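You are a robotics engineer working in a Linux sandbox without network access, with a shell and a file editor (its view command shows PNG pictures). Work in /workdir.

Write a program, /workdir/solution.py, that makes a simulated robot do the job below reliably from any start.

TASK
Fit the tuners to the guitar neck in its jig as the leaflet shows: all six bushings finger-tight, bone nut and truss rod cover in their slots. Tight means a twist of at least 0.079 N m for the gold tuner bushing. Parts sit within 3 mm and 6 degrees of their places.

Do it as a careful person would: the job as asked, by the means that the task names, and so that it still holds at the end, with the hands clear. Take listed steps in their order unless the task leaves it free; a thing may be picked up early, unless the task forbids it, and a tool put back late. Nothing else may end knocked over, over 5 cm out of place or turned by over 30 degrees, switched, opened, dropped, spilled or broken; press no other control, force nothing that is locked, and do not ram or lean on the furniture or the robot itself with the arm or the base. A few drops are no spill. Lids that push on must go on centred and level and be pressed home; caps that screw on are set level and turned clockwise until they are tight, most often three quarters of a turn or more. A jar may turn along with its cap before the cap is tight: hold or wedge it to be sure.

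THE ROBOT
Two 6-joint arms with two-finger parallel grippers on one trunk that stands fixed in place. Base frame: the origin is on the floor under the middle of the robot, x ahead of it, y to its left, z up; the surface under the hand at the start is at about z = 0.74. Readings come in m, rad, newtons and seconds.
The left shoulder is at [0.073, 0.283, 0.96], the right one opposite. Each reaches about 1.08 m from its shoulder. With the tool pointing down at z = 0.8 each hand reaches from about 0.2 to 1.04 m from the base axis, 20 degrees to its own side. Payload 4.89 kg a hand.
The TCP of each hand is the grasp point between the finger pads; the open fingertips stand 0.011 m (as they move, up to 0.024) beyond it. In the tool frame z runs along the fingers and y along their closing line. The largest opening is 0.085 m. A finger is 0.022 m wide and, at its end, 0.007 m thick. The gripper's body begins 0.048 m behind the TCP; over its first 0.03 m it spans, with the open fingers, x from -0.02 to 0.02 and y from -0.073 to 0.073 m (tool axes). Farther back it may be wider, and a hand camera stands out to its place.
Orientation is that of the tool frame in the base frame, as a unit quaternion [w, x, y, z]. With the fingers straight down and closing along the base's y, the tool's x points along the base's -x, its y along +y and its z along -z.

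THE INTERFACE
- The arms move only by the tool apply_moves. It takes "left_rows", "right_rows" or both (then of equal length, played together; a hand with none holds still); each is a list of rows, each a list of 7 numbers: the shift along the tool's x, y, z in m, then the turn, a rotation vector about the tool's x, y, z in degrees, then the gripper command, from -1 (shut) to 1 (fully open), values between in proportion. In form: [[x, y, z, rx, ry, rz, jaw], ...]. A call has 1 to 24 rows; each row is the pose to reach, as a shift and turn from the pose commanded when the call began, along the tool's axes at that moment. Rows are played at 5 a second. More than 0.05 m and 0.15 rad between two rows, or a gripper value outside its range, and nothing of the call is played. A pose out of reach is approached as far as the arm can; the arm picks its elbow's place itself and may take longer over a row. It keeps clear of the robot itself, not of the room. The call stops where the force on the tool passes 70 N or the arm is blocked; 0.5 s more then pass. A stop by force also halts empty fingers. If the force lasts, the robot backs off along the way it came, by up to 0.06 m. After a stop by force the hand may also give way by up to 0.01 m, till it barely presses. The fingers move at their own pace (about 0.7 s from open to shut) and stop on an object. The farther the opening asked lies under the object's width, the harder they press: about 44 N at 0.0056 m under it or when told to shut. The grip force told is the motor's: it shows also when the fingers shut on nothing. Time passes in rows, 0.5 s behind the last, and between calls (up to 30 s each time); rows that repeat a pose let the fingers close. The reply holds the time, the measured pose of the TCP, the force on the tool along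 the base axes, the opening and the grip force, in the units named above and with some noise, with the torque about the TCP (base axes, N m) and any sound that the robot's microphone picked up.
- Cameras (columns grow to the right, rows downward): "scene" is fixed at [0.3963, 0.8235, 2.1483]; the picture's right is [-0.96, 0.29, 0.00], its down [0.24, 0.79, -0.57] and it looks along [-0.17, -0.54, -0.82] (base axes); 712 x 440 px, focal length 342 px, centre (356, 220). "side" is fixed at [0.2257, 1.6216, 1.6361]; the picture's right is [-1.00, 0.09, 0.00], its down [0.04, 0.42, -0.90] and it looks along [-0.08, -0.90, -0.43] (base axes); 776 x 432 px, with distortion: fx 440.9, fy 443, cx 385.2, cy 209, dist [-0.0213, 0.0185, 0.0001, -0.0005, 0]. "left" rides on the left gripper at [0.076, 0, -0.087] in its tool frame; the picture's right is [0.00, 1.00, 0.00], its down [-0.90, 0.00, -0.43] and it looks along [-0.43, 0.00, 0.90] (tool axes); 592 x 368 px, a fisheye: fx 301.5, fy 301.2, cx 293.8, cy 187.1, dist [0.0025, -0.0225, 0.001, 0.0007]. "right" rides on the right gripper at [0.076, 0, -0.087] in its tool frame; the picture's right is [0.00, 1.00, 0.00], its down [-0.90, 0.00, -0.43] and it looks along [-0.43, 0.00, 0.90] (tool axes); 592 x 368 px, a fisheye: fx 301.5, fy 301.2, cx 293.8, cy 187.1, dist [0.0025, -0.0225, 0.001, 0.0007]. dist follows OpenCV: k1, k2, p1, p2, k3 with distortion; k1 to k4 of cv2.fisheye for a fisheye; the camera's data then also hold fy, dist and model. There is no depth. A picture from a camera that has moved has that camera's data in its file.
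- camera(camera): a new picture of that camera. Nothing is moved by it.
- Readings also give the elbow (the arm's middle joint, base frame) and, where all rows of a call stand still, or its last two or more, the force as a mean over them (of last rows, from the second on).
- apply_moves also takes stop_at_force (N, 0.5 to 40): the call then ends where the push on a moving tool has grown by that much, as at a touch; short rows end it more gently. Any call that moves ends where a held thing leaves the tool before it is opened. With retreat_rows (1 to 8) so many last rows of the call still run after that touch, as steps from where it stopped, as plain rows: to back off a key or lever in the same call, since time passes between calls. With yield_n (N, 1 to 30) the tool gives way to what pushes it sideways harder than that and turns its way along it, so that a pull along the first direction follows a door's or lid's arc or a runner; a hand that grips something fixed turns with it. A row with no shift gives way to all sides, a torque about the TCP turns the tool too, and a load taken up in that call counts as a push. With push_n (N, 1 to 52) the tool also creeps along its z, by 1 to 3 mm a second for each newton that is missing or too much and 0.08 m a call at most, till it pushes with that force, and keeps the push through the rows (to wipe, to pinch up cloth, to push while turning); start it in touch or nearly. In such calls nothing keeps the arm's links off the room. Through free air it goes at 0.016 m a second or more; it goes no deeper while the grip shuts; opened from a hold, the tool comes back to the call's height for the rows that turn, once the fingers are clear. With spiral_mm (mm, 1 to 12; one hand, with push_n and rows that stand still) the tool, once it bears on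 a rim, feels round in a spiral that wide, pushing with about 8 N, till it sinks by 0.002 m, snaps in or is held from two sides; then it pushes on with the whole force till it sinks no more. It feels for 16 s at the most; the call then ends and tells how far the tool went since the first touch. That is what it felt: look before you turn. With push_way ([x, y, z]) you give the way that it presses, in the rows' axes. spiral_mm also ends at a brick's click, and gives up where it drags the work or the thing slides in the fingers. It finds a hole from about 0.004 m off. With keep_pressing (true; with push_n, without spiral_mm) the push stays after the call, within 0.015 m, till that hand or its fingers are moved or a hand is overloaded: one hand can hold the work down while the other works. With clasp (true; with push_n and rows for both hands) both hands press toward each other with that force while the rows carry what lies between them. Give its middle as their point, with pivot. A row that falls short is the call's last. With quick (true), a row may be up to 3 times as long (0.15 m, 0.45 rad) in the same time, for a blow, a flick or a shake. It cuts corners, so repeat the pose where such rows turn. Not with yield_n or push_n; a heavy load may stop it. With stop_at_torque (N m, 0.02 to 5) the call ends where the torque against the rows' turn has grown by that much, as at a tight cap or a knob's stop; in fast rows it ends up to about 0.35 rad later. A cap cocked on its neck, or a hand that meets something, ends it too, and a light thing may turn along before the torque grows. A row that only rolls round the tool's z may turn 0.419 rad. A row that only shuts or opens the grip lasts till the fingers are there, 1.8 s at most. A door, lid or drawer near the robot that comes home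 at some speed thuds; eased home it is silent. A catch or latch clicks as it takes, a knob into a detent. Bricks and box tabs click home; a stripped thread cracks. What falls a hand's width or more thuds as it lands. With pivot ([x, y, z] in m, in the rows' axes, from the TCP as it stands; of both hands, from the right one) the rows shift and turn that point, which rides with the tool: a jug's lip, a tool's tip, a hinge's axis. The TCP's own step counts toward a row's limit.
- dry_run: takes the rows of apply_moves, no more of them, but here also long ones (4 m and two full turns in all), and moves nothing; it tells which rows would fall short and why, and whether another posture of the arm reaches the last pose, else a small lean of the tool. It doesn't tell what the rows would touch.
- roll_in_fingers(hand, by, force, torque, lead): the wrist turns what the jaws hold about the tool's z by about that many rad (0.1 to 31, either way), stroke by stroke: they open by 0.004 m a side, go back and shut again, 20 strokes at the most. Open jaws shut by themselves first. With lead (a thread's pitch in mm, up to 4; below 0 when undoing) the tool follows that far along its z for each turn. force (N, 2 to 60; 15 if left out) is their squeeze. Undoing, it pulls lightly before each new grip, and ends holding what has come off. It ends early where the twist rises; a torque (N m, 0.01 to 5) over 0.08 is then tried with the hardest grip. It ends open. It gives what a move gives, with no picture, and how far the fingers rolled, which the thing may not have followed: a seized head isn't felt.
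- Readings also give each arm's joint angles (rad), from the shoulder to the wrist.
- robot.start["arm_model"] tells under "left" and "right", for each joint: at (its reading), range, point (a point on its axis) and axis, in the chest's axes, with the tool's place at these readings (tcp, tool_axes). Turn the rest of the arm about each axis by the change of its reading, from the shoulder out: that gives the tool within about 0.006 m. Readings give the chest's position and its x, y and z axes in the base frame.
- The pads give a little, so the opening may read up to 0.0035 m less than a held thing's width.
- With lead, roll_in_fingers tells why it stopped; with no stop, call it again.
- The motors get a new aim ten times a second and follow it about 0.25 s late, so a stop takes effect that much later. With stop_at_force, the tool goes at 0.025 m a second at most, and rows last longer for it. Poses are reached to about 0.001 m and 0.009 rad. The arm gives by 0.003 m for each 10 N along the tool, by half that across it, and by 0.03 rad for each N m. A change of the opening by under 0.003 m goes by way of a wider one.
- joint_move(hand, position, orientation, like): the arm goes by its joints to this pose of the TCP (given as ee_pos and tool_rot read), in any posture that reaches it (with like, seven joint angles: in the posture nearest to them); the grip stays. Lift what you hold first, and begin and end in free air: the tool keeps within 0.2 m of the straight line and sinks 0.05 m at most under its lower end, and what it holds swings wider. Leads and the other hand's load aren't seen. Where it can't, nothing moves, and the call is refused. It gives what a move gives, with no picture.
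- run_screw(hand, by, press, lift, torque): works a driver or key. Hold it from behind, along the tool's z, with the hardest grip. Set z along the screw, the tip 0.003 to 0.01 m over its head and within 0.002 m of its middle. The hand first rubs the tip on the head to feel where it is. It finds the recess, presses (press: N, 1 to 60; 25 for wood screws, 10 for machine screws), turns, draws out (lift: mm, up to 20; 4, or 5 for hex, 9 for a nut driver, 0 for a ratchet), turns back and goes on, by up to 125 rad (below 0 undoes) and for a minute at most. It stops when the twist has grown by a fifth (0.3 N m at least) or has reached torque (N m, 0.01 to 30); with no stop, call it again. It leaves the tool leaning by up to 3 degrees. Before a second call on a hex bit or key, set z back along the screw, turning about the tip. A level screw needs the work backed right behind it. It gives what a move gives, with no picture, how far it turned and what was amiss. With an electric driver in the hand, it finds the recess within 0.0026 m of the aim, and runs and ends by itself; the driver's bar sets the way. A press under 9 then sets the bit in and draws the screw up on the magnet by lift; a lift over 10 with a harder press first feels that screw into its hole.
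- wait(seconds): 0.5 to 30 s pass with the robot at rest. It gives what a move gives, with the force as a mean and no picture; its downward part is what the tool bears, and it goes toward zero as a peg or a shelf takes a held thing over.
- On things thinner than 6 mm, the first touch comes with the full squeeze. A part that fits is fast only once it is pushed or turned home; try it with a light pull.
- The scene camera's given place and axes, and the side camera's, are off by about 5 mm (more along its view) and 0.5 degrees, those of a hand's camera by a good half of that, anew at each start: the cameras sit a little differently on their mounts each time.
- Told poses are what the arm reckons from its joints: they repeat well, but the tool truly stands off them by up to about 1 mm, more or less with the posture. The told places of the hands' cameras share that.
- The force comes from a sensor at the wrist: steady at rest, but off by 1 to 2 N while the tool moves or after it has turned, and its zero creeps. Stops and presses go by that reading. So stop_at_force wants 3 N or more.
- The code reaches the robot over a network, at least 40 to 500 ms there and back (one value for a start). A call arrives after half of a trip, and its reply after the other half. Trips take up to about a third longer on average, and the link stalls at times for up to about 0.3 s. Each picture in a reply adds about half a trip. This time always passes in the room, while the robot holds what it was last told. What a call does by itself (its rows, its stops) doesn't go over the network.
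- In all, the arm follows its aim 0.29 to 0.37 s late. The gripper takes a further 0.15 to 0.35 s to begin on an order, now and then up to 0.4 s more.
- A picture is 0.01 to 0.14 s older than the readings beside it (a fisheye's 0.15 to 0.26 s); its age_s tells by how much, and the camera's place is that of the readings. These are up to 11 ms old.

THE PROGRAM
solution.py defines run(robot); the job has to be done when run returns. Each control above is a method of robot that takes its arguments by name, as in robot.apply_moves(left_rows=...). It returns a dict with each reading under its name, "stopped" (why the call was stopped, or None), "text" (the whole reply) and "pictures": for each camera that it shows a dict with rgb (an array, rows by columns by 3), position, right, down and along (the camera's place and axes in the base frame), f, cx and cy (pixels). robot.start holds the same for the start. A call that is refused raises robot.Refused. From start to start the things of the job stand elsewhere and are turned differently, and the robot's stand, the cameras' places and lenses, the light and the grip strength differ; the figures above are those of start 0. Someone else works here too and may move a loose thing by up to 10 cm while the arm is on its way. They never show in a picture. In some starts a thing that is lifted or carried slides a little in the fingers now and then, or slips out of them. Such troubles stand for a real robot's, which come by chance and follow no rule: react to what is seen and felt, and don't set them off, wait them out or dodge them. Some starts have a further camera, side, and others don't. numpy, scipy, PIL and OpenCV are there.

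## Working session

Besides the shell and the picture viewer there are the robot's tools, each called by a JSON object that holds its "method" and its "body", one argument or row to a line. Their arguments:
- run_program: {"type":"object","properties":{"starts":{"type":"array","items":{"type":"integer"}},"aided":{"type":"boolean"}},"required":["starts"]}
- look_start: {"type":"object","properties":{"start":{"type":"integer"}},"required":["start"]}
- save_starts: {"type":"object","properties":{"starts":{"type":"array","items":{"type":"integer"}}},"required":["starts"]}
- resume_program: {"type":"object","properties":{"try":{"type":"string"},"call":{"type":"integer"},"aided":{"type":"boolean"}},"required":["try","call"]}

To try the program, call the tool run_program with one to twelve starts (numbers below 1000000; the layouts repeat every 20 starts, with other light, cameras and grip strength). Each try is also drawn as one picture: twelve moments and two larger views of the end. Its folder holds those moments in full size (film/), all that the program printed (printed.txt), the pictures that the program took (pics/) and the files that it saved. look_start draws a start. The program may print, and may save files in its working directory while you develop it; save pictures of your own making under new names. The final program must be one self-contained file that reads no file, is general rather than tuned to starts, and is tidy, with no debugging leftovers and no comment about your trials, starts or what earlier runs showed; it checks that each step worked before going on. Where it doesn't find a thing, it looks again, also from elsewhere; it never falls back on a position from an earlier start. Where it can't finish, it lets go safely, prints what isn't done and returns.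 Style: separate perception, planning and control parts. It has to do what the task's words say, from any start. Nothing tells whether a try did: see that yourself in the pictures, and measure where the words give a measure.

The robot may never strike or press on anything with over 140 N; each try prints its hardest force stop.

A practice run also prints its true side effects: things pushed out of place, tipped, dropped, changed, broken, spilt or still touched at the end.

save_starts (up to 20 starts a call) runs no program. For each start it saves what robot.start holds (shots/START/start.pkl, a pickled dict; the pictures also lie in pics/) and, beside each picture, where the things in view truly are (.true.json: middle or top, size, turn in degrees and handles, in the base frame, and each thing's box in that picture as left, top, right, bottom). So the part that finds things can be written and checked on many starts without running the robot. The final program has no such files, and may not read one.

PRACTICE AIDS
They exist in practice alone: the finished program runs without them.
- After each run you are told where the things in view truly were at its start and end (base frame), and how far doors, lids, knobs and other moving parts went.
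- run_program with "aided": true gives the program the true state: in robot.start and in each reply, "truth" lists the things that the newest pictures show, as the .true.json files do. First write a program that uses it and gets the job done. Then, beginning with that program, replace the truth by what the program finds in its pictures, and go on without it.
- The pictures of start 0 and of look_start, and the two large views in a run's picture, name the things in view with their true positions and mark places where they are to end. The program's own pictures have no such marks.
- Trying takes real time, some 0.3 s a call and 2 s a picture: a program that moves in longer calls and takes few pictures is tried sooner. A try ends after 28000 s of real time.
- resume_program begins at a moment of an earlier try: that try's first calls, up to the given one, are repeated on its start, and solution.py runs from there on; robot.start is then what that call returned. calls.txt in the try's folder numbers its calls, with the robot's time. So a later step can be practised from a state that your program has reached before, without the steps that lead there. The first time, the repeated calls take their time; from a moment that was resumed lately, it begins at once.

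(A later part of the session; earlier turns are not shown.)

```bash
cd /workdir && cat src/d3_parts.py src/d4_model.py
```

```text
# ---- The loose parts

class Lead:
    """A place where a loose part may lie. Once it has been looked at closely it has a shape and a pose."""

    def __init__(self, place, strength, golden=False):
        self.place, self.strength, self.golden = place, strength, golden
        self.shape = self.pose = None

    def identify(self, shape, pose):
        self.shape, self.pose, self.place = shape, pose, pose(shape.middle)
        return self

    def bodies(self):
        if self.shape:
            return self.shape.bodies(self.pose)
        return [prism(oval(20 if self.golden else 40, count=12), -10, 12 if self.golden else 42) * MM + self.place]


def apart(first, second):
    """The level distance between places."""
    return np.linalg.norm((np.asarray(first) - second)[..., :2], axis=-1)


def spot_map(image, flat, radius):
    """High where an image over a map has a round bright spot of about this radius."""
    width, free = radius / flat.pitch, flat.free.astype(np.float32)
    smooth = cv2.GaussianBlur(image * free, (0, 0), width) / (cv2.GaussianBlur(free, (0, 0), width) + 1e-6)
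    xx, xy, yy = (cv2.Sobel(smooth, -1, dx, 2 - dx, scale=width ** 2 / 4) for dx in (2, 1, 0))
    return np.maximum(-(xx + yy) / 2 - 0.7 * np.hypot((xx - yy) / 2, xy), 0)


def find_leads(views, place, radius, furniture):
    """The golden and the pale spots that views show round a place, strongest first. Those on furniture count less."""
    sums, weights = 0, 1e-3
    for view in views:
        flat = Flat(view, Pose(place), (2 * radius + 0.04,) * 2, 1.25 * MM)
        pale = np.log(flat.rgb[..., 1:].sum(2) + 20)
        spots = np.array([spot_map(np.clip(-tints(flat.rgb)[1], 0, 2), flat, 4.5 * MM),
                          np.maximum(spot_map(pale, flat, 5 * MM), spot_map(pale, flat, 10 * MM))])
        covered = sample(cv2.dilate(view.paint(furniture), disc(3)), flat.pixels, cv2.INTER_NEAREST)
        steep = unit(view.pose.p - flat.points)[..., 2]  # seen from straight above, brass is white with glare
        weight = cv2.erode(flat.free.astype(np.uint8), disc(4)) * np.array([steep ** 8 * (1.01 - steep) * 10, steep ** 10])
        sums, weights = sums + weight * spots * (1 - 0.8 * covered), weights + weight
    leads = []
    for golden, strength in zip((True, False), (sums / weights).astype(np.float32)):
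        peaks = (strength == cv2.dilate(strength, disc(8))) & (strength > 0.03) & (apart(flat.points, place) < radius)
        leads += [Lead(spot, float(value), golden) for spot, value in zip(flat.points[peaks], strength[peaks])]
    return sorted(leads, key=lambda lead: -lead.strength)


# For each shape: the leans in which it lies still on a level surface, and others that it has when propped on something.
STEADY = {TUNER: [turn(X, 0), turn(Y, 90), turn(Y, -90), turn(X, -90)],
          BUSHING: [turn(X, 0), turn(X, 180), turn(X, 46), turn(X, 102)],
          NUT: [turn(X, 0), turn(Y, 90), turn(Y, -90), turn(Y, 180)],
          COVER: [turn(X, 0), turn(X, 180), turn(X, 35), turn(X, -35)]}
PROPPED = {TUNER: [turn(X, 20), turn(X, -20), turn(Y, 20), turn(Y, -20)],
           BUSHING: [turn(X, 92) @ turn(Z, 30)], NUT: [], COVER: []}


def resting_turns(shape):
    """The orientations in which a part may lie, coarsely spaced."""
    turns = []
    for lean in STEADY[shape] + PROPPED[shape]:
        level = abs(lean[2, 2]) > 0.99
        step = {BUSHING: 10 if level else 15, NUT: 6}.get(shape, 10)
        span = {BUSHING: 60, COVER: 180, NUT: 180}.get(shape, 360) if level else 360
        turns += [turn(Z, yaw) @ lean for yaw in range(0, span, step)]
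    return turns


def lower(view, shape, pose, ground):
    """Slides a pose along a view's line of sight until it rests on the ground."""
    ray = unit(pose(shape.middle) - view.pose.p)
    for _ in range(2):
        pose = pose.shifted(ray * ground.gap(pose(shape.skin), -2) / -ray[2])
    return pose


def steadied(shape, pose):
    """The nearest pose in which the part would lie still on a level surface, and how far it is in degrees."""
    up = pose.R[2]
    ups = [lean[2] for lean in STEADY[shape]]
    if shape is BUSHING:
        ups = [np.array([*unit(up[:2]) * np.hypot(*other[:2]), other[2]]) for other in ups]
    nearest = max(ups, key=lambda other: other @ up)
    return pose.turned(swing(pose.R @ nearest, Z), pose(shape.middle)), angle_between(nearest, up)


def polish(views, shape, pose, ground):
    """Fits a part freely and as lying still, and returns the better fit as (score, pose)."""
    free = refine(views, shape, pose, give=(5, 5, 3, 10, 10, 15))
    still, lean = steadied(shape, free)
    fits = [(0.9 if shape is TUNER else 0.8, free)]
    if lean < 25:
        still = lower(views[0], shape, still, ground)
        fits.append((1.0, refine(views, shape, still, (2, 1.5, 1.5), (3, 3, 0.1, 0.01, 0.01, 10))))

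    def score(weight, pose):
        points = pose(shape.skin)
        afloat = max(ground.gap(points, 2), -ground.gap(points, -2), 1.5 * MM) - 1.5 * MM
        return weight * evidence(views, shape, pose) * max(1 - afloat / (15 * MM), 0.7)

    return max(((score(*fit), fit[1]) for fit in fits), key=lambda fit: fit[0])


def locate(views, shape, place, ground):
    """The best fit of a shape near a place, as (score, pose). The first view looks straight down."""
    starts = []
    for leans in ([m for m in resting_turns(shape) if m[2, 2] > 0.9], [m for m in resting_turns(shape) if m[2, 2] <= 0.9]):
        starts += search(views[0], shape, leans, place, 0.7 * shape.radius + 2 * MM, 30 if shape is BUSHING else 6)
    starts = [refine(views, shape, lower(views[0], shape, pose, ground), (4, 2), (4, 4, 1, 3, 3, 8)) for pose in starts]
    starts.sort(key=lambda pose: -evidence(views, shape, pose))
    return max((polish(views, shape, pose, ground) for pose in starts[:4]), key=lambda fit: fit[0], default=(0, None))


def plausible(views, shape, pose):
    """Whether the views bear out a part at a pose, by its edges and its colour."""
    means, lengths = np.array([agreement(view, shape, pose) for view in views]).T
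    if lengths.sum() < 30:
        return False
    edges = np.average(means, weights=lengths)
    if shape is BUSHING:
        return edges > 0.3 and np.concatenate([brass(view, pose) for view in views]).mean() > 0.45
    return edges > 0.41 and (shape is TUNER or pale(views, shape.bodies(pose)))


def pale(views, bodies):
    """Whether the views show bodies as nearly white, and brighter than what lies round them."""
    inner, outer = [], []
    for view in views:
        mask = view.paint(bodies)
        inner.append(view.rgb[(mask & view.free) > 0])
        outer.append(view.rgb[(cv2.dilate(mask, disc(7)) & view.free) > cv2.dilate(mask, disc(2))])
    inner, outer = (np.median(np.vstack(colours), axis=0) for colours in (inner, outer))
    return np.abs(tints(inner)).max() < 0.6 and inner[1] > 1.15 * outer[1]


def fit_seated(views, shape, expected):
    """Fits a part that should be at a pose; a bushing may have any yaw there."""
    starts = [expected @ upright((0, 0, 0), yaw) for yaw in ((0, 20, 40) if shape is BUSHING else (0,))]
    poses = [refine(views, shape, pose, (4, 3, 2, 1.5, 1.5), (2, 2, 2, 4, 4, 8)) for pose in starts]
    return max(poses, key=lambda pose: evidence(views, shape, pose))


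def fit_held(view, shape, held):
    """The pose of a held part in the tool's frame: as it was, unless the view shows well that it has slid."""
    before = view.tool @ held
    down = -view.tool.R[2] * (1, 0, 1)
    starts = [before.shifted(view.tool.R @ down * slide) for slide in mm(0, 2, 4, 7)]
    axes = view.tool.R @ swing(Z, down)
    fits = [refine([view], shape, pose, give=(0.4, 0.1, 2, 1, 6, 1), axes=axes) for pose in starts]
    best = max(fits, key=lambda pose: evidence([view], shape, pose))
    gain = agreement(view, shape, best)[0] - agreement(view, shape, before)[0]
    return view.tool.inverse() @ best if gain > 0.08 and agreement(view, shape, best)[0] > 0.35 else held


def in_seat(shape, pose, seat):
    if not pose:
        return False
    degrees = pose.tilt / 2 if shape is BUSHING else pose.gap(seat)[1]
    return np.linalg.norm(pose(shape.middle) - seat(shape.middle)) < 2.3 * MM and degrees < 5


# ---- What is known of the bench

class Bench:
    """The poses of the large things, the leads to the loose parts, and the seats that are filled."""

    def __init__(self):
        self.jig = self.tray = self.board = self.neck = None
        self.leaflet, self.leads, self.setbacks = [], [], []
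        self.neck_fitted = False
        self.filled = {shape: set() for shape in SEATS}

    def open_seats(self, shape):
        return [number for number in range(len(SEATS[shape])) if number not in self.filled[shape]]

    def furniture(self):
        """The bodies of the things on which no loose part is expected."""
        things = [(JIG, self.jig), (BOARD, self.board), (NECK, self.neck)]
        things += [(shape, self.jig @ SEATS[shape][number]) for shape in SEATS for number in self.filled[shape]]
        return [body for shape, pose in things if pose for body in shape.bodies(pose)] + self.leaflet

    def ground(self, place, half=0.15):
        return Relief(self.furniture() + TRAY.bodies(self.tray), place, half)

    def relief(self, place, without=None, half=0.4, pitch=MM):
        loose = [lead for lead in self.leads if lead is not without and (lead.shape or lead.strength > 0.14)]
        bodies = self.furniture() + [body for lead in loose for body in lead.bodies()]
        return Relief(bodies + (TRAY.bodies(self.tray) if self.tray else []), place, half, pitch)

    def skyline(self):
        """A coarse relief of all that is in reach."""
        return self.relief((0.6, 0), half=0.8, pitch=4 * MM)

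    def explains(self, place):
        """Whether a place lies on a part that is already known."""
        return any(apart(lead.pose(lead.shape.skin), place).min() < 5 * MM for lead in self.leads if lead.shape)

    def glance(self, views, place, radius):
        """Renews the leads round a place from views that were taken from afar."""
        fresh = find_leads(views, [*place[:2], TABLE + 12 * MM], radius, self.furniture())
        self.leads = [lead for lead in self.leads if apart(lead.place, place) >= radius] + fresh

    def study(self, views, place, radius=0.06):
        """Finds the shapes and the poses of the parts round a place from close views."""
        ground, near = self.ground(place), [lead for lead in self.leads if apart(lead.place, place) < radius]
        self.leads = [lead for lead in self.leads if lead not in near]
        level = np.array([*place[:2], ground.height(place) + 6 * MM])
        fresh = find_leads(views, level, radius, self.furniture() if level[2] < TABLE + 0.017 else [])
        fresh = [lead for lead in fresh if lead.strength > (0.04 if apart(lead.place, place) < 0.015 else 0.1)]
        for lead in [lead for lead in near if lead.shape] + sorted(fresh, key=lambda lead: not lead.golden)[:12]:
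            if not self.explains(lead.place) and self.recognise(views, lead, ground):
                self.leads.append(lead)
        self.leads = [lead for lead in self.leads if lead.shape or not self.explains(lead.place)]

    def recognise(self, views, lead, ground):
        """Gives a lead the shape and the pose that fit best. Tells whether any does."""
        shapes = [lead.shape] if lead.shape else [BUSHING] if lead.golden else [TUNER, COVER, NUT]
        fits = [(*locate(views, shape, lead.place, ground), shape) for shape in shapes if self.open_seats(shape)]
        for _, pose, shape in sorted(fits, key=lambda fit: -fit[0]):
            if pose and plausible(views, shape, pose) and not self.taken(pose(shape.middle)):
                if shape is NUT:
                    pose = facing(pose, self.tray.R[:, 0])
                return lead.identify(shape, pose)
        return None

    def taken(self, place):
        """Whether a known part, loose or fitted, has its middle at a place."""
        middles = [(self.jig @ SEATS[shape][number])(shape.middle) for shape in SEATS for number in self.filled[shape]]
        middles += [lead.place for lead in self.leads if lead.shape]
        return any(np.linalg.norm(middle - place) < 8 * MM for middle in middles)

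    def promise(self, lead, shape):
        """How well a lead is worth following in the search for a part."""
        if lead.shape:
            worth = float(lead.shape is shape)
        else:
            worth = lead.strength * (1.0 if lead.golden == (shape is BUSHING) else 0.4)
            worth *= 3 if shape is NUT and apart(lead.place, self.tray(NUT_STAND)) < 0.025 else 1
        return worth * 0.4 ** sum(apart(lead.place, place) < 0.015 for place in self.setbacks)

    def best_lead(self, shape):
        return max(self.leads, key=lambda lead: self.promise(lead, shape), default=None)
```

```bash
cd /workdir && cat src/e_arm.py src/f_plan.py src/g_hand.py
```

```text
# ======================================================================================================================
# Planning
# ======================================================================================================================

HOVER = 0.035  # how far from a part, or from its seat, the hand stops to look
ABOVE_ALL = TABLE + 0.06  # no loose part stands as high
HOUSING = 0.065 * unit([way for way in itertools.product((-1, 0, 1), repeat=3) if any(way)])


class Arm:
    """What one arm can reach, from the model that the robot tells of it."""

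    def __init__(self, start, side):
        model = start["arm_model"][side]
        chest = Pose(start["chest position"], np.array(start["chest axes"]).T)
        joints = [i for i, (low, high) in enumerate(model["range"]) if high > low]
        base, shoulder, elbow, wrist, _, hand = chest(np.array(model["point"])[joints])
        axes = np.array(model["axis"])[joints] @ chest.R.T
        across, tcp = axes[1], chest(model["tcp"])
        pivot = chest(model["point"][joints[4]])
        centre = pivot + axes[4] * np.dot(hand - pivot, axes[4])

        def in_plane(v):
            return np.linalg.norm(v - across * np.dot(v, across))

        self.base = np.array([*base[:2], shoulder[2]])
        self.offset = np.dot(centre - base, across)
        self.tool_length = np.linalg.norm(tcp - centre)
        self.wrist_length = in_plane(centre - wrist)
        self.span = in_plane(elbow - shoulder) + in_plane(wrist - elbow)
        self.roll_limit = np.degrees(model["range"][joints[5]][1])

    def posture(self, tool):
        """The share of its span that the arm uses, its last joint's angle, and the places of its wrist's housings."""
        along = tool.R[:, 2]
        centre = tool.p - self.tool_length * along
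        out = centre - self.base
        heading = np.arctan2(out[1], out[0]) - np.arcsin(np.clip(self.offset / np.hypot(*out[:2]), -1, 1))
        across = np.array([-np.sin(heading), np.cos(heading), 0.0])
        link = unit(np.cross(along, across))
        wrist = centre - self.wrist_length * link
        stretch = np.linalg.norm(wrist - self.base - self.offset * across) / self.span
        roll = np.degrees(np.arctan2(np.dot(link, tool.R[:, 1]), -np.dot(link, tool.R[:, 0])))
        return stretch, roll, np.array([centre, wrist, wrist - self.offset * across])

    def heading(self, place):
        return np.degrees(np.arctan2(*(place - self.base)[1::-1]))

    def skin(self, tool, opening):
        """Points on the hand and the wrist."""
        housings = self.posture(tool)[2][:, None] + HOUSING
        return np.vstack([tool(hand_skin(round(opening / MM))), housings.reshape(-1, 3)])

    def reaches(self, tool, spare_roll=8.0):
        stretch, roll, housings = self.posture(tool)
        return (0.25 < stretch < 0.985 and abs(roll) < self.roll_limit - spare_roll
                and housings[:, 2].min() > TABLE + 0.105)

    def path(self, start, goal, step, step_degrees):
        """Poses along a straight line; the tool rolls the way round that its last joint allows."""
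        lean = spin_of(swing(Z, start.R.T @ goal.R[:, 2]))
        rest = spin(lean).T @ start.R.T @ goal.R
        roll = np.degrees(np.arctan2(rest[1, 0], rest[0, 0]))
        roll += 360 * np.round((self.posture(goal)[1] - self.posture(start)[1] - roll) / 360)
        count = max(np.linalg.norm(goal.p - start.p) / step,
                    np.hypot(roll, np.degrees(np.linalg.norm(lean))) / step_degrees * 1.1)
        count = max(1, int(np.ceil(count)))
        return [Pose(start.p + (goal.p - start.p) * t, start.R @ spin(lean * t) @ turn(Z, roll * t))
                for t in np.arange(1, count + 1) / count]


def lack_of_height(skyline, points):
    """By how much points must rise to pass well over everything."""
    return max(0.012 - skyline.gap(points, 3), ABOVE_ALL - points[:, 2].min())


def free_height(hand, goal, skyline):
    """The height of the TCP at which a hand, with what it holds, passes over everything on its way to a goal."""
    heights = []
    for tool in [hand.pose] + hand.arm.path(hand.pose, goal, 0.02, 12):
        points = hand.arm.skin(tool, max(hand.width, hand.opening))
        if hand.grasp:
            points = np.vstack([points, (tool @ hand.grasp.held)(hand.grasp.shape.skin)])
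        heights.append(tool.p[2] + lack_of_height(skyline, points))
    return max(heights)


def vantage(hand, skyline, target, bearing=0.0, tilt=0.0, off=8.0, distance=0.16):
    """A free pose in reach from which a hand's camera sees a target, or None.

    The tool turns by bearing from the arm's direction and points out by tilt; the line of sight lies off beyond that.
    """
    for share, more, farther in itertools.product((1, 0.5, 0), (0, 10, 20, 30), (0, 0.02, 0.05, 0.09)):
        matrix = turn(Z, hand.arm.heading(target) + share * bearing) @ turn(Y, -tilt - more) @ DOWN
        ray = matrix @ turn(Y, -off) @ Z
        tool = Pose(target - (distance + farther) * ray - matrix @ hand.camera.mount.p, matrix)
        if hand.arm.reaches(tool) and lack_of_height(skyline, hand.arm.skin(tool, WIDEST)) <= 0:
            return tool
    return None


# ---- Taking hold of a part

class Pinch:
    """A way to hold a part: across one of its solids, on its axis at a height, closing at one of some yaws (mm)."""

    def __init__(self, solid, height, width, depths, yaws=None, cost=0.0):
        self.solid, self.centre, self.width = solid, mm(0, 0, height), width * MM
        self.depths, self.yaws, self.cost = mm(*depths), yaws, cost

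    def closing_lines(self, pose):
        """The directions, level or nearly, along which the fingers may close."""
        level = np.degrees(np.arctan2(pose.R[2, 0], -pose.R[2, 1])) if pose.tilt > 1 else 0.0
        yaws = np.array(self.yaws) if self.yaws else level + np.arange(0, 180, 15)
        lines = [pose.R @ turn(Z, yaw) @ X for yaw in [*yaws, *yaws + 180]]
        return [line for line in lines if abs(line[2]) < 0.25]


PINCHES = {TUNER: [Pinch(2, 30, 6, (9, 6, 3))],
           BUSHING: [Pinch(2, 8, 11.8, (2.5,), (30, 90, 150)), Pinch(2, 8, 12.5, (2.5,), cost=0.6),
                     Pinch(1, 3.6, 15, (5, 3.5, 2.3), cost=1.5)],
           NUT: [Pinch(0, 6.5, 6, (2,), (0,)), Pinch(0, 4.5, 43, (3, 1.5), (90,), cost=3.0)],
           COVER: [Pinch(1, 7.5, 24, (2.5,), (90,)), Pinch(1, 7.5, 38, (2.5,), (0,), cost=1.5)]}


class Grasp:
    """A hand's hold on a part: the part's pose in the tool's frame, its width, and the opening that frees it."""

    def __init__(self, hand, shape, held, width, opening, cost=0.0):
        self.hand, self.shape, self.held, self.width, self.opening, self.cost = hand, shape, held, width, opening, cost

    def tool(self, pose):
        """The tool's pose that goes with a pose of the part."""
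        return pose @ self.held.inverse()

    def reaches(self, tool):
        return all(self.hand.arm.reaches(pose) for pose in (tool, tool.backed(HOVER), tool.shifted(Z * 0.06)))


def tool_matrix(line, lean):
    """The tool's orientation that closes along a line and leans about it by so many degrees from straight down."""
    along = turn(line, lean) @ unit(line * line[2] - Z)
    return np.column_stack([np.cross(line, along), line, along])


def between_pads(points, tip, spare):
    """Which points, in the tool's frame, lie between the pads if these are taken larger by a spare length."""
    return (np.abs(points[:, 0]) < 11 * MM + spare) & (points[:, 2] < tip + spare)


def square_holds(shape, pose, slant=180):
    """The tool's poses in a part's own pinches, as (cost, width, pose), the best first.

    slant is the most degrees that the tool may be off the part's axis.
    """
    options = []
    for pinch in PINCHES[shape]:
        for line, lean in itertools.product(pinch.closing_lines(pose), np.arange(-60, 61, 7.5)):
            matrix = tool_matrix(line, lean)
            askew = angle_between(matrix[:, 2], -pose.R[:, 2])
            cost = pinch.cost + (min(askew, 60) / 25) ** 2 + (lean / 35) ** 2 + 4 * abs(line[2]) + 0.2 * matrix[0, 0]
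            options += [(cost + (pinch.depths[0] - depth) / (4 * MM) + (aside / (6 * MM)) ** 2, pinch, matrix, aside, depth)
                        for depth in pinch.depths for aside in mm(0, 3, -3, 6, -6, 8.5, -8.5) if askew <= slant]
    for cost, pinch, matrix, aside, depth in sorted(options, key=lambda option: option[0]):
        tip = fingertip(pinch.width)
        tool = Pose(pose(pinch.centre) + matrix @ [aside, 0, depth - tip], matrix)
        rest = (tool.inverse() @ pose)(shape.skin[shape.skin_owner != pinch.solid])
        if not np.any(between_pads(rest, tip, 1 * MM) & (np.abs(rest[:, 1]) > pinch.width / 2) | (rest[:, 2] < tip - 42 * MM)):
            yield cost, pinch.width, tool


def rough_holds(shape, pose):
    """Any poses of the tool in which the pads meet a part at two places that face each other, the best first."""
    options, skin, middle = [], pose(shape.skin), pose(shape.skin.mean(0))
    for yaw, lean in itertools.product(range(0, 360, 6), (0, 15, -15, 30, -30)):
        frame = Pose(middle, tool_matrix(turn(Z, yaw) @ X, lean))
        points = frame.local(skin)
        for aside, tip in itertools.product(mm(0, 4, -4, 7, -7, 10, -10, 14, -14), mm(8, 4, 2, 0, -2, -4)):
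            sure, near = (points[between_pads(points - aside * X, tip, spare)] for spare in mm(-1.5, 1))
            if len(sure) < 12:
                continue
            low, high = sure[:, 1].min(), sure[:, 1].max()
            first, second = (sure[np.abs(sure[:, 1] - side) < 0.4 * MM][:, ::2] for side in (low, high))
            offset = np.linalg.norm(np.maximum(np.maximum(first.min(0) - second.max(0), second.min(0) - first.max(0)), 0))
            skew, width = offset / (high - low + 1e-9), high - low
            if skew < 0.25 and width > 5 * MM and np.ptp(near[:, 1]) < width + 0.7 * MM:
                lever = np.linalg.norm(first.mean(0) + second.mean(0)) / 2
                cost = 10 * skew + lever / (5 * MM) + (lean / 25) ** 2 + abs(aside) / (8 * MM) - tip / (4 * MM)
                options.append((cost, width, frame @ Pose([aside, (low + high) / 2, tip - fingertip(width)])))
    return sorted(options, key=lambda option: option[0])


def grasps(hands, shape, pose, holds, relief, shunned):
    """The holds on a part that are free and in reach, as grasps, the best first. The first hand is preferred."""
    ready, order = [], itertools.count()
    for cost, width, tool in holds:
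        while ready and ready[0][0] <= cost:
            yield heapq.heappop(ready)[2]
        tips = box(mm(-11, 11), (-width / 2 - 6 * MM, width / 2 + 6 * MM), (fingertip(width),))
        if relief.gap(tool(tips)) < 1 * MM:
            continue
        cost += 3 * sum(np.all(np.less(tool.gap(other), (0.015, 25))) for other in shunned)
        for hand in filter(lambda hand: hand.arm.reaches(tool), hands):
            for room, margin, tight in ((6 * MM, 3, 0.0), (4 * MM, 2, 0.5), (2.5 * MM, 1, 1.5)):
                grasp = Grasp(hand, shape, tool.inverse() @ pose, width, width + 2 * room,
                              cost + tight + (hand is not hands[0]))
                if relief.gap(hand.arm.skin(tool, grasp.opening), margin) >= 1 * MM and grasp.reaches(tool):
                    heapq.heappush(ready, (grasp.cost, next(order), grasp))
                    break
    yield from (entry[2] for entry in sorted(ready))


# ---- Putting a part in its seat, or down on the tray

# For each shape: the yaws that it may have in its seat, and how far above the seat the fingers may let it go.
SEATING = {TUNER: ((0,), 0.0), BUSHING: (range(0, 360, 15), 5 * MM), NUT: ((0,), 2.6 * MM), COVER: ((0, 180), 2.5 * MM)}


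def shortfall(grasp, tool, relief):
    """How far above this pose the hand meets something on its way down; below zero if it has room to spare."""
    return -min(relief.gap(grasp.hand.arm.skin(tool, opening), 2) for opening in (grasp.width, grasp.width + 8 * MM))


def placement(grasp, jig, numbers, relief):
    """The best seat for a part in this grasp, as (cost, its number, the part's pose in the jig's frame), or None."""
    (yaws, most), options = SEATING[grasp.shape], []
    for number in numbers:
        for seat in (SEATS[grasp.shape][number] @ upright((0, 0, 0), yaw) for yaw in yaws):
            tool = grasp.tool(jig @ seat)
            if grasp.reaches(tool) and (short := shortfall(grasp, tool, relief)) <= most:
                stretch, roll, _ = grasp.hand.arm.posture(tool)
                options.append((max(short / MM + 3, 0) / 3 + abs(roll) / 400 + stretch ** 8 / 2, number, seat))
        if options:
            break
    return min(options, key=lambda option: option[0], default=None)


def plan_fit(candidates, jig, numbers, relief):
    """Among grasps, the one that best takes its part straight to a seat, or None."""
    best, least = None, np.inf
    for grasp in itertools.islice(candidates, 250):
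        if grasp.cost + 0.3 > least:
            break
        option = placement(grasp, jig, numbers, relief)
        if option and grasp.cost + option[0] < least:
            best, least = grasp, grasp.cost + option[0]
    return best


def landings(grasp, pose):
    """Ways to let a part down by tipping the tool about its closing line, as (cost, the part's orientation)."""
    tips = box(mm(-11, 11), (0,), (fingertip(grasp.width),))
    for degrees in np.arange(-120, 121, 7.5):
        part = pose.turned(turn(grasp.tool(pose).R[:, 1], degrees))
        tool = grasp.tool(part)
        if tool.tilt >= 120:
            still, lean = steadied(grasp.shape, part)
            fall = max(part(grasp.shape.corners)[:, 2].min() - tool(tips)[:, 2].min() + 1 * MM, 0)
            if lean <= 25 and fall < 8 * MM:
                yield still.tilt / 10 + lean / 8 + fall / (1.5 * MM), part.R


def tray_spot(grasp, matrix, tray, relief):
    """The tool's pose that lets a part down on the free end of the tray in an orientation, but for its yaw; or None."""
    shape, arm = grasp.shape, grasp.hand.arm
    places = [tray(mm(x, y, 0)) for x in (40, 10, 70, 100) for y in (-25, 0, 25)]
    rings = [at_height(oval(width), 1) * MM for width in (20, 50, 80)]
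    places.sort(key=lambda place: -sum(relief.gap(place + ring, 10) > 0 for ring in rings))
    for place in places:
        outward = arm.heading(place) - np.degrees(np.arctan2(-matrix[1, 2], -matrix[0, 2]))
        for yaw in sorted(range(-180, 180, 30), key=abs):
            part = Pose(place, turn(Z, outward + yaw) @ matrix)
            part = part.shifted(place - part(shape.middle))
            part = part.shifted(Z * (place[2] - part(shape.corners)[:, 2].min()))
            tool = grasp.tool(part)
            short = max(shortfall(grasp, tool, relief) + 1 * MM, 0)
            if grasp.reaches(tool) and short < 9 * MM and relief.gap(part(shape.skin), 10) > -1 * MM:
                return tool.shifted(Z * short)
    return None


def plan_set_down(candidates, pose, tray, relief):
    """Among grasps, the one that lets a part down on the tray most nearly upright: (grasp, the tool's pose) or None."""
    distinct = {}
    for grasp in itertools.islice(candidates, 1500):
        distinct.setdefault((grasp.hand, *np.round(grasp.held.p / MM), *np.round(grasp.held.R[:, 2], 2)), grasp)
    options = [(cost + grasp.cost / 2, grasp, matrix) for grasp in itertools.islice(distinct.values(), 250)
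               for cost, matrix in landings(grasp, pose)]
    for _, grasp, matrix in sorted(options, key=lambda option: option[0])[:30]:
        if tool := tray_spot(grasp, matrix, tray, relief):
            return grasp, tool
    return None


def plan_handling(bench, hands, lead, shunned):
    """What to do with a part: (grasp, None) to fit it, (grasp, the tool's pose) to put it on the tray first, or None."""
    shape, pose = lead.shape, lead.pose
    around, jig, tray = (bench.relief(place, lead) for place in (lead.place, bench.jig.p, bench.tray.p))

    def free(holds):
        return grasps(hands, shape, pose, holds, around, shunned)

    if grasp := plan_fit(free(square_holds(shape, pose, slant=58)), bench.jig, bench.open_seats(shape), jig):
        return grasp, None
    return (plan_set_down(free(square_holds(shape, pose)), pose, bench.tray, tray)
            or plan_set_down(free(rough_holds(shape, pose)), pose, bench.tray, tray))


# ======================================================================================================================
# Control
# ======================================================================================================================

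class Setback(Exception):
    """A step did not come out as planned."""


class Hand:
    """Moves one arm and its gripper, and takes pictures with its camera."""

    def __init__(self, robot, side, readings):
        self.robot, self.side, self.readings = robot, side, readings
        self.arm = Arm(robot.start, side)
        self.camera = Camera(robot.start["pictures"][side], self.pose)
        self.home = Pose([0.42, 0.55 if side == "left" else -0.55, 1.0], DOWN)
        self.aim, self.width = self.pose, WIDEST  # the pose and the opening that it has been told
        self.grasp = None  # its hold on the part that it carries
        self.jig = None  # the jig's pose as this hand's camera has measured it

    def read(self, name):
        return self.readings[f"{self.side}_{name}"]

    @property
    def pose(self):
        w, x, y, z = self.read("tool_rot")
        return Pose(self.read("ee_pos"), Rotation.from_quat([x, y, z, w]).as_matrix())

    @property
    def opening(self):
        return self.read("opening")

    def holds(self, width):
        return max(width - 4.5 * MM, 1.5 * MM) < self.opening < width + 3 * MM

    def call(self, control, **arguments):
        try:
            reply = getattr(self.robot, control)(**arguments)
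        except self.robot.Refused as refusal:
            raise Setback(f"{control} was refused: {refusal}") from refusal
        self.readings.update(reply)
        self.aim = self.pose
        return reply

    def play(self, poses, **options):
        """Plays poses as rows, in as many calls as they need. Returns why it was stopped, or None."""
        poses = list(poses)
        while poses:
            back, rows = self.aim.inverse(), []
            while poses and len(rows) < 24:
                step = back @ poses[0]
                twist = np.degrees(spin_of(step.R))
                if rows and np.linalg.norm(twist) > 170:
                    break
                rows.append([*step.p.tolist(), *twist.tolist(), float(2 * self.width / WIDEST - 1)])
                last = poses.pop(0)
            if stopped := self.call("apply_moves", **{f"{self.side}_rows": rows}, **options)["stopped"]:
                return stopped
            if last.gap(self.pose)[0] < 3 * MM:  # the joints move in small steps, so only half of a miss is taken as real
                self.aim = last.halfway(self.pose)
        return None

    def go(self, *goals, step=0.02, step_degrees=7.5, rest=1):
        """Moves in straight lines through the goals."""
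        poses, start = [], self.aim
        for goal in goals:
            poses += self.arm.path(start, goal, step, step_degrees) + [goal] * (goal is not goals[-1])
            start = goal
        if stopped := self.play(poses + [start] * rest, quick=bool(step > 0.04 or step_degrees > 8)):
            raise Setback(f"the {self.side} hand was stopped: {stopped}")

    def travel(self, goal, height, pace=1.0):
        """Goes up to a height that is free, across, and down to the goal."""
        here = self.aim
        top = max(height, min(here.p[2], goal.p[2]))
        stops = [pose.shifted(Z * (top - pose.p[2])) for pose in (here, goal) if pose.p[2] < top - 0.002]
        self.go(*stops, goal, step=0.05 * pace, step_degrees=16 * pace, rest=2)
        if np.any(np.greater(self.pose.gap(goal), (0.01, 4))):
            raise Setback(f"the {self.side} hand fell short of its goal")

    def settle(self, goal):
        """Moves to a goal nearby and takes out what the move leaves over."""
        for _ in range(3):
            if np.all(np.less(self.aim.gap(goal), (0.3 * MM, 0.3))):
                break
            self.go(goal, step=0.01)

    def feel(self, goal, force=4.0, step=1.5 * MM):
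        """Moves toward a goal until the hand meets something. Tells whether it did."""
        return self.play(self.arm.path(self.aim, goal, step, 2) + [goal], stop_at_force=force) is not None

    def feel_round(self, reach):
        """Bears down and feels for a hole in a spiral."""
        self.play([self.aim] * 2, push_n=8, spiral_mm=float(reach / MM), push_way=(-self.aim.R[2]).tolist())

    def grip(self, width):
        self.width = float(np.clip(width, 0, WIDEST))
        self.play([self.aim] * 2)

    def twist(self, radians, torque):
        """Turns a bushing along its thread by up to an angle, stroke by stroke. Tells whether the torque was reached."""
        way, left = np.sign(radians), abs(radians)
        while left > 0.5:
            reply = self.call("roll_in_fingers", hand=self.side, by=float(way * min(left, 30)), force=15, torque=torque,
                              lead=float(way * PITCH / MM))
            self.width = self.opening
            if reply["stopped"]:
                return "torque" in reply["stopped"]
            left -= max(abs(reply["fingers rolled"]), 1)
        return False

    def look(self):
        picture = self.robot.camera(camera=self.side)["pictures"][self.side]
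        return View(picture, self.pose, self.opening, self.camera)
```

```bash
cd /workdir && cat src/h_job.py src/i_run.py
```

```text
# Ways to look at a place, as (bearing, tilt, off, distance) for vantage.
FROM_ABOVE, FROM_AFAR = (0, 0, 8, 0.16), (0, 0, 15, 0.32)
FROM_BOTH_SIDES = [(-50, 24, 12, 0.15), (50, 24, 12, 0.15)]
FROM_ALL_ROUND = [(-90, 0, 15, 0.16), (-70, 22, 10, 0.17), (0, -25, 25, 0.17), (20, 15, 20, 0.17), (90, 0, 15, 0.16)]


class Observer:
    """Takes the hands round the bench to look at things, and keeps the knowledge of the bench up to date."""

    def __init__(self, robot):
        readings = dict(robot.start)
        self.left, self.right = self.hands = [Hand(robot, side, readings) for side in ("left", "right")]
        self.bench = Bench()

    def move(self, hand, goal, pace=1.0):
        """Takes a hand to a pose over everything on the bench, with the other hand out of its way."""
        other = self.left if hand is self.right else self.right
        if not other.grasp and apart(other.pose.p, other.home.p) > 0.01:
            self.park(other)
        hand.travel(goal, free_height(hand, goal, self.bench.skyline()), pace)

    def park(self, hand):
        hand.travel(hand.home, max(0.95, free_height(hand, hand.home, self.bench.skyline())))

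    def hand_for(self, place):
        """The hand that reaches a place from above; the left one, on the side of the parts, if both do."""
        return next((hand for hand in self.hands if hand.arm.reaches(Pose(place + 0.1 * Z, DOWN))),
                    min(self.hands, key=lambda hand: apart(place, hand.arm.base)))

    def look_from(self, hand, tool):
        if hand.pose.p[2] > 0.95:
            hand.width = WIDEST
        self.move(hand, tool)
        return hand.look()

    def look(self, hand, target, ways):
        """Views of a target from those of the ways that the hand can take."""
        views = []
        for way in ways:
            if tool := vantage(hand, self.bench.skyline(), target, *way):
                views.append(self.look_from(hand, tool))
        if not views:
            raise Setback(f"the {hand.side} hand has no view of the place {np.round(target, 2)}")
        return views

    def overlook(self):
        """Finds the blue block and the red tray from high up."""
        bench, views = self.bench, []
        for hand, place in ((self.left, (0.5, 0.15, 1.1)), (self.right, (0.55, -0.15, 1.1)), (self.left, (0.65, 0.3, 1.05))):
            views.append(self.look_from(hand, Pose(place, DOWN)))
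            jig = find_slab(views, TABLE + 33.5 * MM, lambda rgb, _: np.subtract(*tints(rgb)) < -0.15, mm(124, 76))
            tray = find_slab(views, TABLE + 10 * MM, lambda rgb, _: tints(rgb)[0] > 0.68, mm(312, 138))
            if jig and tray:
                bench.jig, bench.tray = facing(jig, tray.p - jig.p), facing(tray, X)
                return
        raise Setback("the jig or the tray is not in sight")

    def sweep(self, hand):
        """Views from above of one hand's half of the work place."""
        views = []
        for ahead in (-150, -10, 130):
            tool = Pose(self.bench.tray(mm(ahead, 60 if hand is self.left else -250, 230)), DOWN)
            while not hand.arm.reaches(tool):
                tool = tool.shifted(0.01 * unit(hand.home.p - tool.p))
            views.append(self.look_from(hand, tool))
        return views

    def survey(self):
        """Finds the large things, sets both cameras right by the headstock's rings, and finds leads to the parts."""
        self.overlook()
        bench, views = self.bench, self.sweep(self.left) + self.sweep(self.right)
        bench.leaflet = find_leaflet(views, bench.jig.p + 0.45 * X)
        for hand in (self.right, self.left):
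            rough = bench.neck or self.find_neck(views)
            neck = fit_headstock(self.look(hand, rough.p, FROM_ALL_ROUND), rough, camera=hand.camera)
            if not neck:
                raise Setback(f"the {hand.side} camera does not make out the headstock's rings")
            bench.neck = bench.board = neck
        bench.tray = fit_slab(views, TRAY_TOP, bench.tray, rise=0.01) or bench.tray
        bench.jig = fit_slab(views, BLOCK, bench.jig, rise=0.01) or bench.jig
        bench.glance(views, bench.tray(WORK_PLACE), 0.42)

    def find_neck(self, views):
        """The rough pose of the neck on its board, beside the jig."""
        level = Pose([*self.bench.jig.p[:2], TABLE + 38 * MM], self.bench.jig.R)
        for aside, size in ((160, (0.4, 0.25)), (0, (0.6, 0.7))):
            if neck := find_headstock(views, level @ Pose(mm(-50, aside, 0)), size, range(-20, 21, 2)):
                return neck
        raise Setback("the neck is not in sight")

    def jig(self, hand):
        """The jig's pose in a hand's own measure, by the block, or by the headstock once that lies on it."""
        bench = self.bench
        for ways in (FROM_BOTH_SIDES + [FROM_ABOVE], FROM_ALL_ROUND):
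            if hand.jig:
                break
            if bench.neck_fitted:
                neck = fit_headstock(self.look(hand, bench.neck.p, ways), bench.neck, (4, 4, 4, 0, 0, 2))
                hand.jig = neck and neck @ HEADSTOCK.inverse()
            else:
                hand.jig = fit_slab(self.look(hand, bench.jig.p, ways), BLOCK, bench.jig)
        hand.jig = hand.jig or bench.jig
        return hand.jig

    def find(self, shape):
        """Follows the leads, and renews them when they give out, until a part of this shape has been seen closely."""
        bench = self.bench
        for attempt in range(24):
            lead = bench.best_lead(shape)
            if attempt in (4, 12) or not lead:
                bench.glance(self.sweep(self.right) + self.sweep(self.left), bench.tray(WORK_PLACE), 0.42)
                continue
            place, sure = lead.place, bench.promise(lead, shape) > 0.14
            views = self.look(self.hand_for(place), place, [FROM_BOTH_SIDES[0], FROM_ABOVE, FROM_BOTH_SIDES[1]])
            bench.study(sorted(views, key=lambda view: -unit(view.pose.p - place)[2]), place)
            found = [lead for lead in bench.leads if lead.shape and apart(lead.place, place) < 0.03]
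            if wanted := [lead for lead in found if lead.shape is shape]:
                return min(wanted, key=lambda lead: apart(lead.place, place))
            if not found:
                bench.setbacks.append(place)
                if sure:
                    self.look_round(place)
        raise Setback(f"no {shape.name} is in sight")

    def look_round(self, place):
        """Renews the leads round a place where a part has gone missing."""
        place = np.array([*place[:2], TABLE])
        self.bench.glance(self.look(self.hand_for(place), place, [FROM_AFAR, (0, 15, 15, 0.3)]), place, 0.16)

    def inspect(self, hand, shape, seats, views=()):
        """The poses of parts that should be at or near seats (in the jig's frame); None for one that is not there."""
        expected = [hand.jig @ seat for seat in seats]
        centre = np.mean([pose(shape.middle) for pose in expected], axis=0)
        views = [*views, *self.look(hand, centre, FROM_BOTH_SIDES + [FROM_ABOVE] * (len(seats) > 1))]
        poses = [fit_seated(views, shape, pose) for pose in expected]
        return [hand.jig.inverse() @ pose if plausible(views, shape, pose) else None for pose in poses]


class Fitter(Observer):
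    """Does the steps of the job."""

    def __init__(self, robot):
        super().__init__(robot)
        self.shunned = []  # poses of the tool in which a grasp has failed

    # ---- The small parts

    def fit(self, shape):
        """Finds a part and puts it in a seat, or else lays it on the tray, more nearly the right way up."""
        bench, lead = self.bench, self.find(shape)
        hands = sorted(self.hands, key=lambda hand: hand is not self.hand_for(lead.place))
        plan = plan_handling(bench, hands, lead, self.shunned)
        if not plan:
            bench.setbacks.append(lead.place)
            raise Setback(f"the fingers cannot get at a {shape.name}")
        grasp, aside = plan
        if aside:
            self.pick(grasp, lead)
            self.set_down(grasp, aside)
        else:
            self.jig(grasp.hand)
            self.pick(grasp, lead)
            self.insert(grasp)

    def pick(self, grasp, lead):
        """Takes up a part, after a last look at it."""
        hand, shape, bench = grasp.hand, grasp.shape, self.bench
        hand.width = grasp.opening
        self.move(hand, grasp.tool(lead.pose).backed(HOVER))
        view = hand.look()
        pose = refine([view], shape, lead.pose, give=(1, 1, 0.1, 0.01, 0.01, 1.5))
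        if agreement(view, shape, pose)[0] < 0.27:
            bench.setbacks.append(lead.place)
            raise Setback(f"the {shape.name} is not where it was")
        tool = grasp.tool(pose)
        hand.settle(tool.backed(HOVER / 2))
        blocked = hand.feel(tool, 5, 2 * MM) and hand.pose.gap(tool)[0] > 1.5 * MM
        if not blocked:
            hand.grip(0)
        if blocked or not hand.holds(grasp.width):
            trouble = "met something" if blocked else f"closed to {hand.opening / MM:.1f} mm"
            self.shunned.append(tool)
            bench.setbacks.append(lead.place)
            self.let_go(hand, grasp.opening)
            raise Setback(f"the fingers {trouble} at a {shape.name}")
        hand.grasp = grasp
        bench.leads.remove(lead)
        hand.go(hand.aim.shifted(0.02 * Z), step=0.008, rest=0)

    def let_go(self, hand, opening):
        hand.grasp = None
        hand.grip(opening)
        hand.go(hand.aim.backed(HOVER), step=0.012, rest=2)

    def check_hold(self, grasp):
        """Looks how a part lies in the fingers now."""
        hand = grasp.hand
        if not hand.holds(grasp.width):
            raise Setback(f"the {grasp.shape.name} has left the fingers")
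        grasp.held = fit_held(hand.look(), grasp.shape, grasp.held)

    def insert(self, grasp):
        """Carries a held part to a seat, feels it in, and checks it."""
        hand, shape, bench = grasp.hand, grasp.shape, self.bench
        relief = bench.relief(hand.jig.p)
        option = placement(grasp, hand.jig, bench.open_seats(shape), relief)
        if not option:
            raise Setback(f"the {shape.name} cannot be brought to its seat")
        _, number, seat = option
        self.move(hand, grasp.tool(hand.jig @ seat).shifted(Z * 0.03))
        self.check_hold(grasp)
        tool = grasp.tool(hand.jig @ seat)
        short = max(shortfall(grasp, tool, relief), 0)
        if short > SEATING[shape][1] + 1 * MM or not grasp.reaches(tool):
            raise Setback(f"the {shape.name} has turned in the fingers")
        if not self.feel_in(hand, tool.shifted(Z * short), 4 * MM if shape is BUSHING else 1.5 * MM):
            raise Setback(f"the {shape.name} does not go into its seat")
        self.let_go(hand, grasp.width + 8 * MM)
        if shape in (NUT, COVER):
            self.press(hand, (hand.jig @ seat)(shape.corners[:, 2].max() * Z))
        pose, = self.inspect(hand, shape, [seat])
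        if not in_seat(shape, pose, seat):
            bench.leads.append(Lead((hand.jig @ seat)(shape.middle), 1.0, shape is BUSHING))
            raise Setback(f"the {shape.name} does not sit in its seat")
        bench.filled[shape].add(number)

    def check(self, shape):
        """Looks again at all the parts of a shape in their seats; one that has come out is a loose part again."""
        hand, bench = self.hand_for(self.bench.jig.p), self.bench
        self.jig(hand)
        for number, (seat, pose) in enumerate(zip(SEATS[shape], self.inspect(hand, shape, SEATS[shape]))):
            if not in_seat(shape, pose, seat):
                bench.filled[shape].discard(number)
                bench.leads.append(Lead(bench.jig(seat(shape.middle)), 1.0))
        if bench.open_seats(shape):
            raise Setback(f"a {shape.name} has come out of its seat")

    def feel_in(self, hand, tool, slack):
        """Lowers a held part until the tool is at a pose; where it bears on a rim, feels round for the way in."""
        hand.settle(tool.shifted(Z * 0.014))
        hand.feel(tool.shifted(-Z * 2 * MM), 4, 1.2 * MM)
        for reach in mm(3, 5):
            if hand.pose.p[2] - tool.p[2] < slack:
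                break
            hand.feel_round(reach)
        return hand.pose.p[2] - tool.p[2] < slack

    def press(self, hand, top):
        """Presses a part home with the shut fingertips."""
        hand.grip(0)
        tool = hand.pose.turned(swing(hand.pose.R[:, 2], -Z))
        tool = Pose(top + (fingertip(0) + 8 * MM) * Z, tool.R)
        if hand.arm.reaches(tool):
            hand.go(tool)
            hand.feel(tool.shifted(-Z * 0.012), 8, 1 * MM)
            hand.go(hand.pose.backed(HOVER))

    def set_down(self, grasp, tool):
        """Lets a held part down on the tray, where it will be found again."""
        hand = grasp.hand
        self.move(hand, tool.shifted(Z * 0.02))
        hand.feel(tool.shifted(-Z * 0.5 * MM))
        place = (hand.pose @ grasp.held)(grasp.shape.middle)
        self.let_go(hand, grasp.opening)
        self.bench.leads.append(Lead(place, 1.0, grasp.shape is BUSHING))

    def recover(self):
        """After a setback: puts down what a hand still holds, and looks for what it has lost."""
        for hand in self.hands:
            grasp = hand.grasp
            if grasp and grasp.shape is NECK:
                self.return_neck(grasp)
            elif grasp and hand.holds(grasp.width):
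                hand.go(hand.pose.shifted(Z * 0.02), step=0.008)
                plan = plan_set_down([grasp], hand.pose @ grasp.held, self.bench.tray, self.bench.relief(self.bench.tray.p))
                self.set_down(*plan or (grasp, self.resting_tool(grasp)))
            elif grasp:
                hand.grasp = None
                self.look_round(hand.pose.p)

    def resting_tool(self, grasp):
        """A pose of the tool, pointing down, in which it lets whatever it holds down on the middle of the tray."""
        low = max(grasp.held(grasp.shape.corners)[:, 2].max(), fingertip(grasp.width))
        return Pose(self.bench.tray(mm(40, 0, 1) + low * Z), DOWN)

    # ---- The neck

    def fit_neck(self):
        """Lifts the neck off its board with the right hand and lowers it over the posts as the left camera guides it."""
        bench, hand = self.bench, self.right
        seat = self.jig(self.left) @ HEADSTOCK
        grasp = self.pick_neck(hand)
        self.move(hand, grasp.tool(seat).shifted(Z * HOVER), pace=0.4)
        for _ in range(3):
            if self.guide_neck(grasp, seat.shifted(Z * HOVER)) < 1 * MM:
                break
        for reach in mm(0, 1, 1.8, 2.6):
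            if reach:
                here = hand.aim
                hand.play([here.shifted(reach * turn(Z, degrees) @ X) for degrees in range(0, 720, 45)] + [here] * 2)
            hand.feel(grasp.tool(seat).shifted(-Z * 2 * MM))
            if self.watch_neck(grasp).p[2] - seat.p[2] < 3.5 * MM:
                break
        else:
            raise Setback("the neck does not go down over the tuners")
        bench.neck, bench.neck_fitted = seat, True
        self.let_go(hand, grasp.opening)
        self.left.jig = self.right.jig = None
        self.jig(self.right)
        bench.jig = self.jig(self.left)
        bench.neck = bench.jig @ HEADSTOCK
        if np.any(np.greater(bench.neck.gap(seat), (2.5 * MM, 3))):
            raise Setback("the neck does not lie in its place on the jig")

    def pick_neck(self, hand):
        bench = self.bench
        neck = fit_headstock(self.look(hand, bench.neck.p, FROM_BOTH_SIDES), bench.neck)
        if not neck:
            bench.neck = self.find_neck(self.sweep(hand))
            raise Setback("the neck is not where it was")
        bench.neck, grasp = neck, Grasp(hand, NECK, Pose(mm(-270, 0, 6), DOWN).inverse(), 50 * MM, 80 * MM)
        hand.width = grasp.opening
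        self.move(hand, grasp.tool(neck).backed(0.05))
        blocked = hand.feel(grasp.tool(neck), 6, 3 * MM)
        if not blocked:
            hand.grip(0)
        if blocked or not hand.holds(grasp.width):
            self.let_go(hand, grasp.opening)
            raise Setback("the fingers have missed the neck")
        hand.grasp, bench.neck = grasp, None
        hand.go(hand.aim.shifted(0.03 * Z), step=0.006)
        return grasp

    def watch_neck(self, grasp):
        """Measures the held neck: its headstock by the left camera, its middle by the fingers that hold it."""
        tool = grasp.hand.pose
        if not grasp.hand.holds(grasp.width):
            raise Setback("the neck has left the fingers")
        expected = tool @ grasp.held
        self.bench.neck = expected
        views = self.look(self.left, expected.p, [(-20, 10, 15, 0.17), (60, 20, 12, 0.17)])
        self.bench.neck = None
        neck = fit_headstock(views, expected, (9, 9, 9, 2, 3, 3))
        if not neck and (rough := find_headstock(views, expected, (0.25, 0.2), range(-6, 7, 2))):
            neck = fit_headstock(views, rough, (9, 9, 20, 2, 5, 3))
        if not neck:
            raise Setback("the headstock of the held neck is not in sight")
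        along = unit(neck.p - tool.backed(-6 * MM).p)
        across = unit(tool.R[:, 1] - along * (tool.R[:, 1] @ along))
        neck = Pose(neck.p, np.column_stack([along, across, np.cross(along, across)]))
        grasp.held = tool.inverse() @ neck
        return neck

    def guide_neck(self, grasp, goal):
        """Brings the held neck to a pose. Returns how far off its headstock was."""
        neck = self.watch_neck(grasp)
        grasp.hand.settle(grasp.tool(goal))
        return apart(neck.p, goal.p)

    def return_neck(self, grasp):
        """Lays the held neck back on its board."""
        hand, bench = grasp.hand, self.bench
        self.park(self.left)
        if hand.holds(grasp.width):
            hand.go(hand.pose.shifted(Z * HOVER), step=0.004)
            self.move(hand, grasp.tool(bench.board).shifted(Z * 0.02), pace=0.4)
            hand.feel(grasp.tool(bench.board).shifted(-Z * 5 * MM))
        bench.neck = hand.pose @ grasp.held
        self.let_go(hand, grasp.opening)

    # ---- The bushings

    def tighten(self, number):
        """Turns a bushing on its post until it is down on the headstock and takes the torque."""
        seat = SEATS[BUSHING][number]
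        hand, tight = self.hand_for(self.bench.jig(seat.p)), False
        self.jig(hand)
        height = THREAD
        for _ in range(5):
            pose, = self.inspect(hand, BUSHING, [seat.shifted(Z * (height - THREAD))])
            if not pose or apart(pose.p, seat.p) > 2.5 * MM:
                self.bench.filled[BUSHING].discard(number)
                self.bench.leads.append(Lead(self.bench.jig(seat.p), 1.0, True))
                raise Setback("a bushing is not on its post")
            height = float(np.clip(pose.p[2] - seat.p[2] + THREAD, 0, THREAD))
            if tight and height < 1.5 * MM:
                return
            self.reach_for_hexagon(hand, hand.jig @ upright([*pose.p[:2], seat.p[2] + height - THREAD], pose.yaw))
            if tight:
                hand.twist(-7.0, 0.3)
            tight = hand.twist(height / PITCH * 2 * np.pi + 9 + 7 * tight, TORQUE) and hand.twist(1.0, TORQUE)
            self.let_go(hand, 22 * MM)
            height = 0.0
        raise Setback("a bushing does not tighten")

    def reach_for_hexagon(self, hand, pose):
        tools = [pose @ Pose((5.5 * MM + fingertip(12 * MM)) * Z, turn(Z, yaw) @ DOWN) for yaw in range(0, 360, 60)]
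        tool = min(tools, key=lambda tool: abs(hand.arm.posture(tool)[1]))
        hand.width = 22 * MM
        self.move(hand, tool.backed(0.02))
        if hand.feel(tool, 5, 2 * MM):
            self.let_go(hand, 22 * MM)
            raise Setback("the fingers met something at a bushing on its post")


# ======================================================================================================================
# The job
# ======================================================================================================================

class Job:
    """The leaflet's steps in their order, each tried again after a setback."""

    def __init__(self, robot):
        self.fitter = Fitter(robot)
        self.bench, self.tight = self.fitter.bench, set()

    def steps(self):
        """Each step's name, whether it is done, an action that takes it further, and how many setbacks it may have."""
        bench, fitter = self.bench, self.fitter
        return [("the look over the bench", lambda: bool(bench.leads), fitter.survey, 3),
                ("the tuners", lambda: not bench.open_seats(TUNER), self.fit_tuner, 14),
                ("the neck", lambda: bench.neck_fitted, fitter.fit_neck, 5),
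                ("the bushings", lambda: len(self.tight) == len(HOLES), self.fit_bushing, 16),
                ("the bone nut", lambda: not bench.open_seats(NUT), lambda: fitter.fit(NUT), 7),
                ("the truss rod cover", lambda: not bench.open_seats(COVER), lambda: fitter.fit(COVER), 7)]

    def fit_tuner(self):
        self.fitter.fit(TUNER)
        if not self.bench.open_seats(TUNER):
            self.fitter.check(TUNER)

    def fit_bushing(self):
        loose = self.bench.filled[BUSHING] - self.tight
        if not loose:
            self.fitter.fit(BUSHING)
        for number in loose:
            self.fitter.tighten(number)
            self.tight.add(number)

    def do(self, name, done, action, setbacks):
        """Repeats an action until its step is done. Tells whether it is."""
        for _ in range(40):
            if done() or setbacks < 0:
                break
            try:
                self.fitter.recover()
                action()
            except Setback as setback:
                setbacks -= 1
                print(f"Setback with {name}: {setback}")
        return done()

    def finish(self):
        """Puts down what is still held and takes the hands clear."""
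        for action in (self.fitter.recover, *(functools.partial(self.fitter.park, hand) for hand in self.fitter.hands)):
            try:
                action()
            except Setback as setback:
                print(f"Setback in clearing the hands: {setback}")

    def run(self):
        steps = self.steps()
        left = list(itertools.dropwhile(lambda step: self.do(*step), steps))
        self.finish()
        print("Not done: " + ", ".join(step[0] for step in left) if left else "All is fitted.")


def run(robot):
    Job(robot).run()
```

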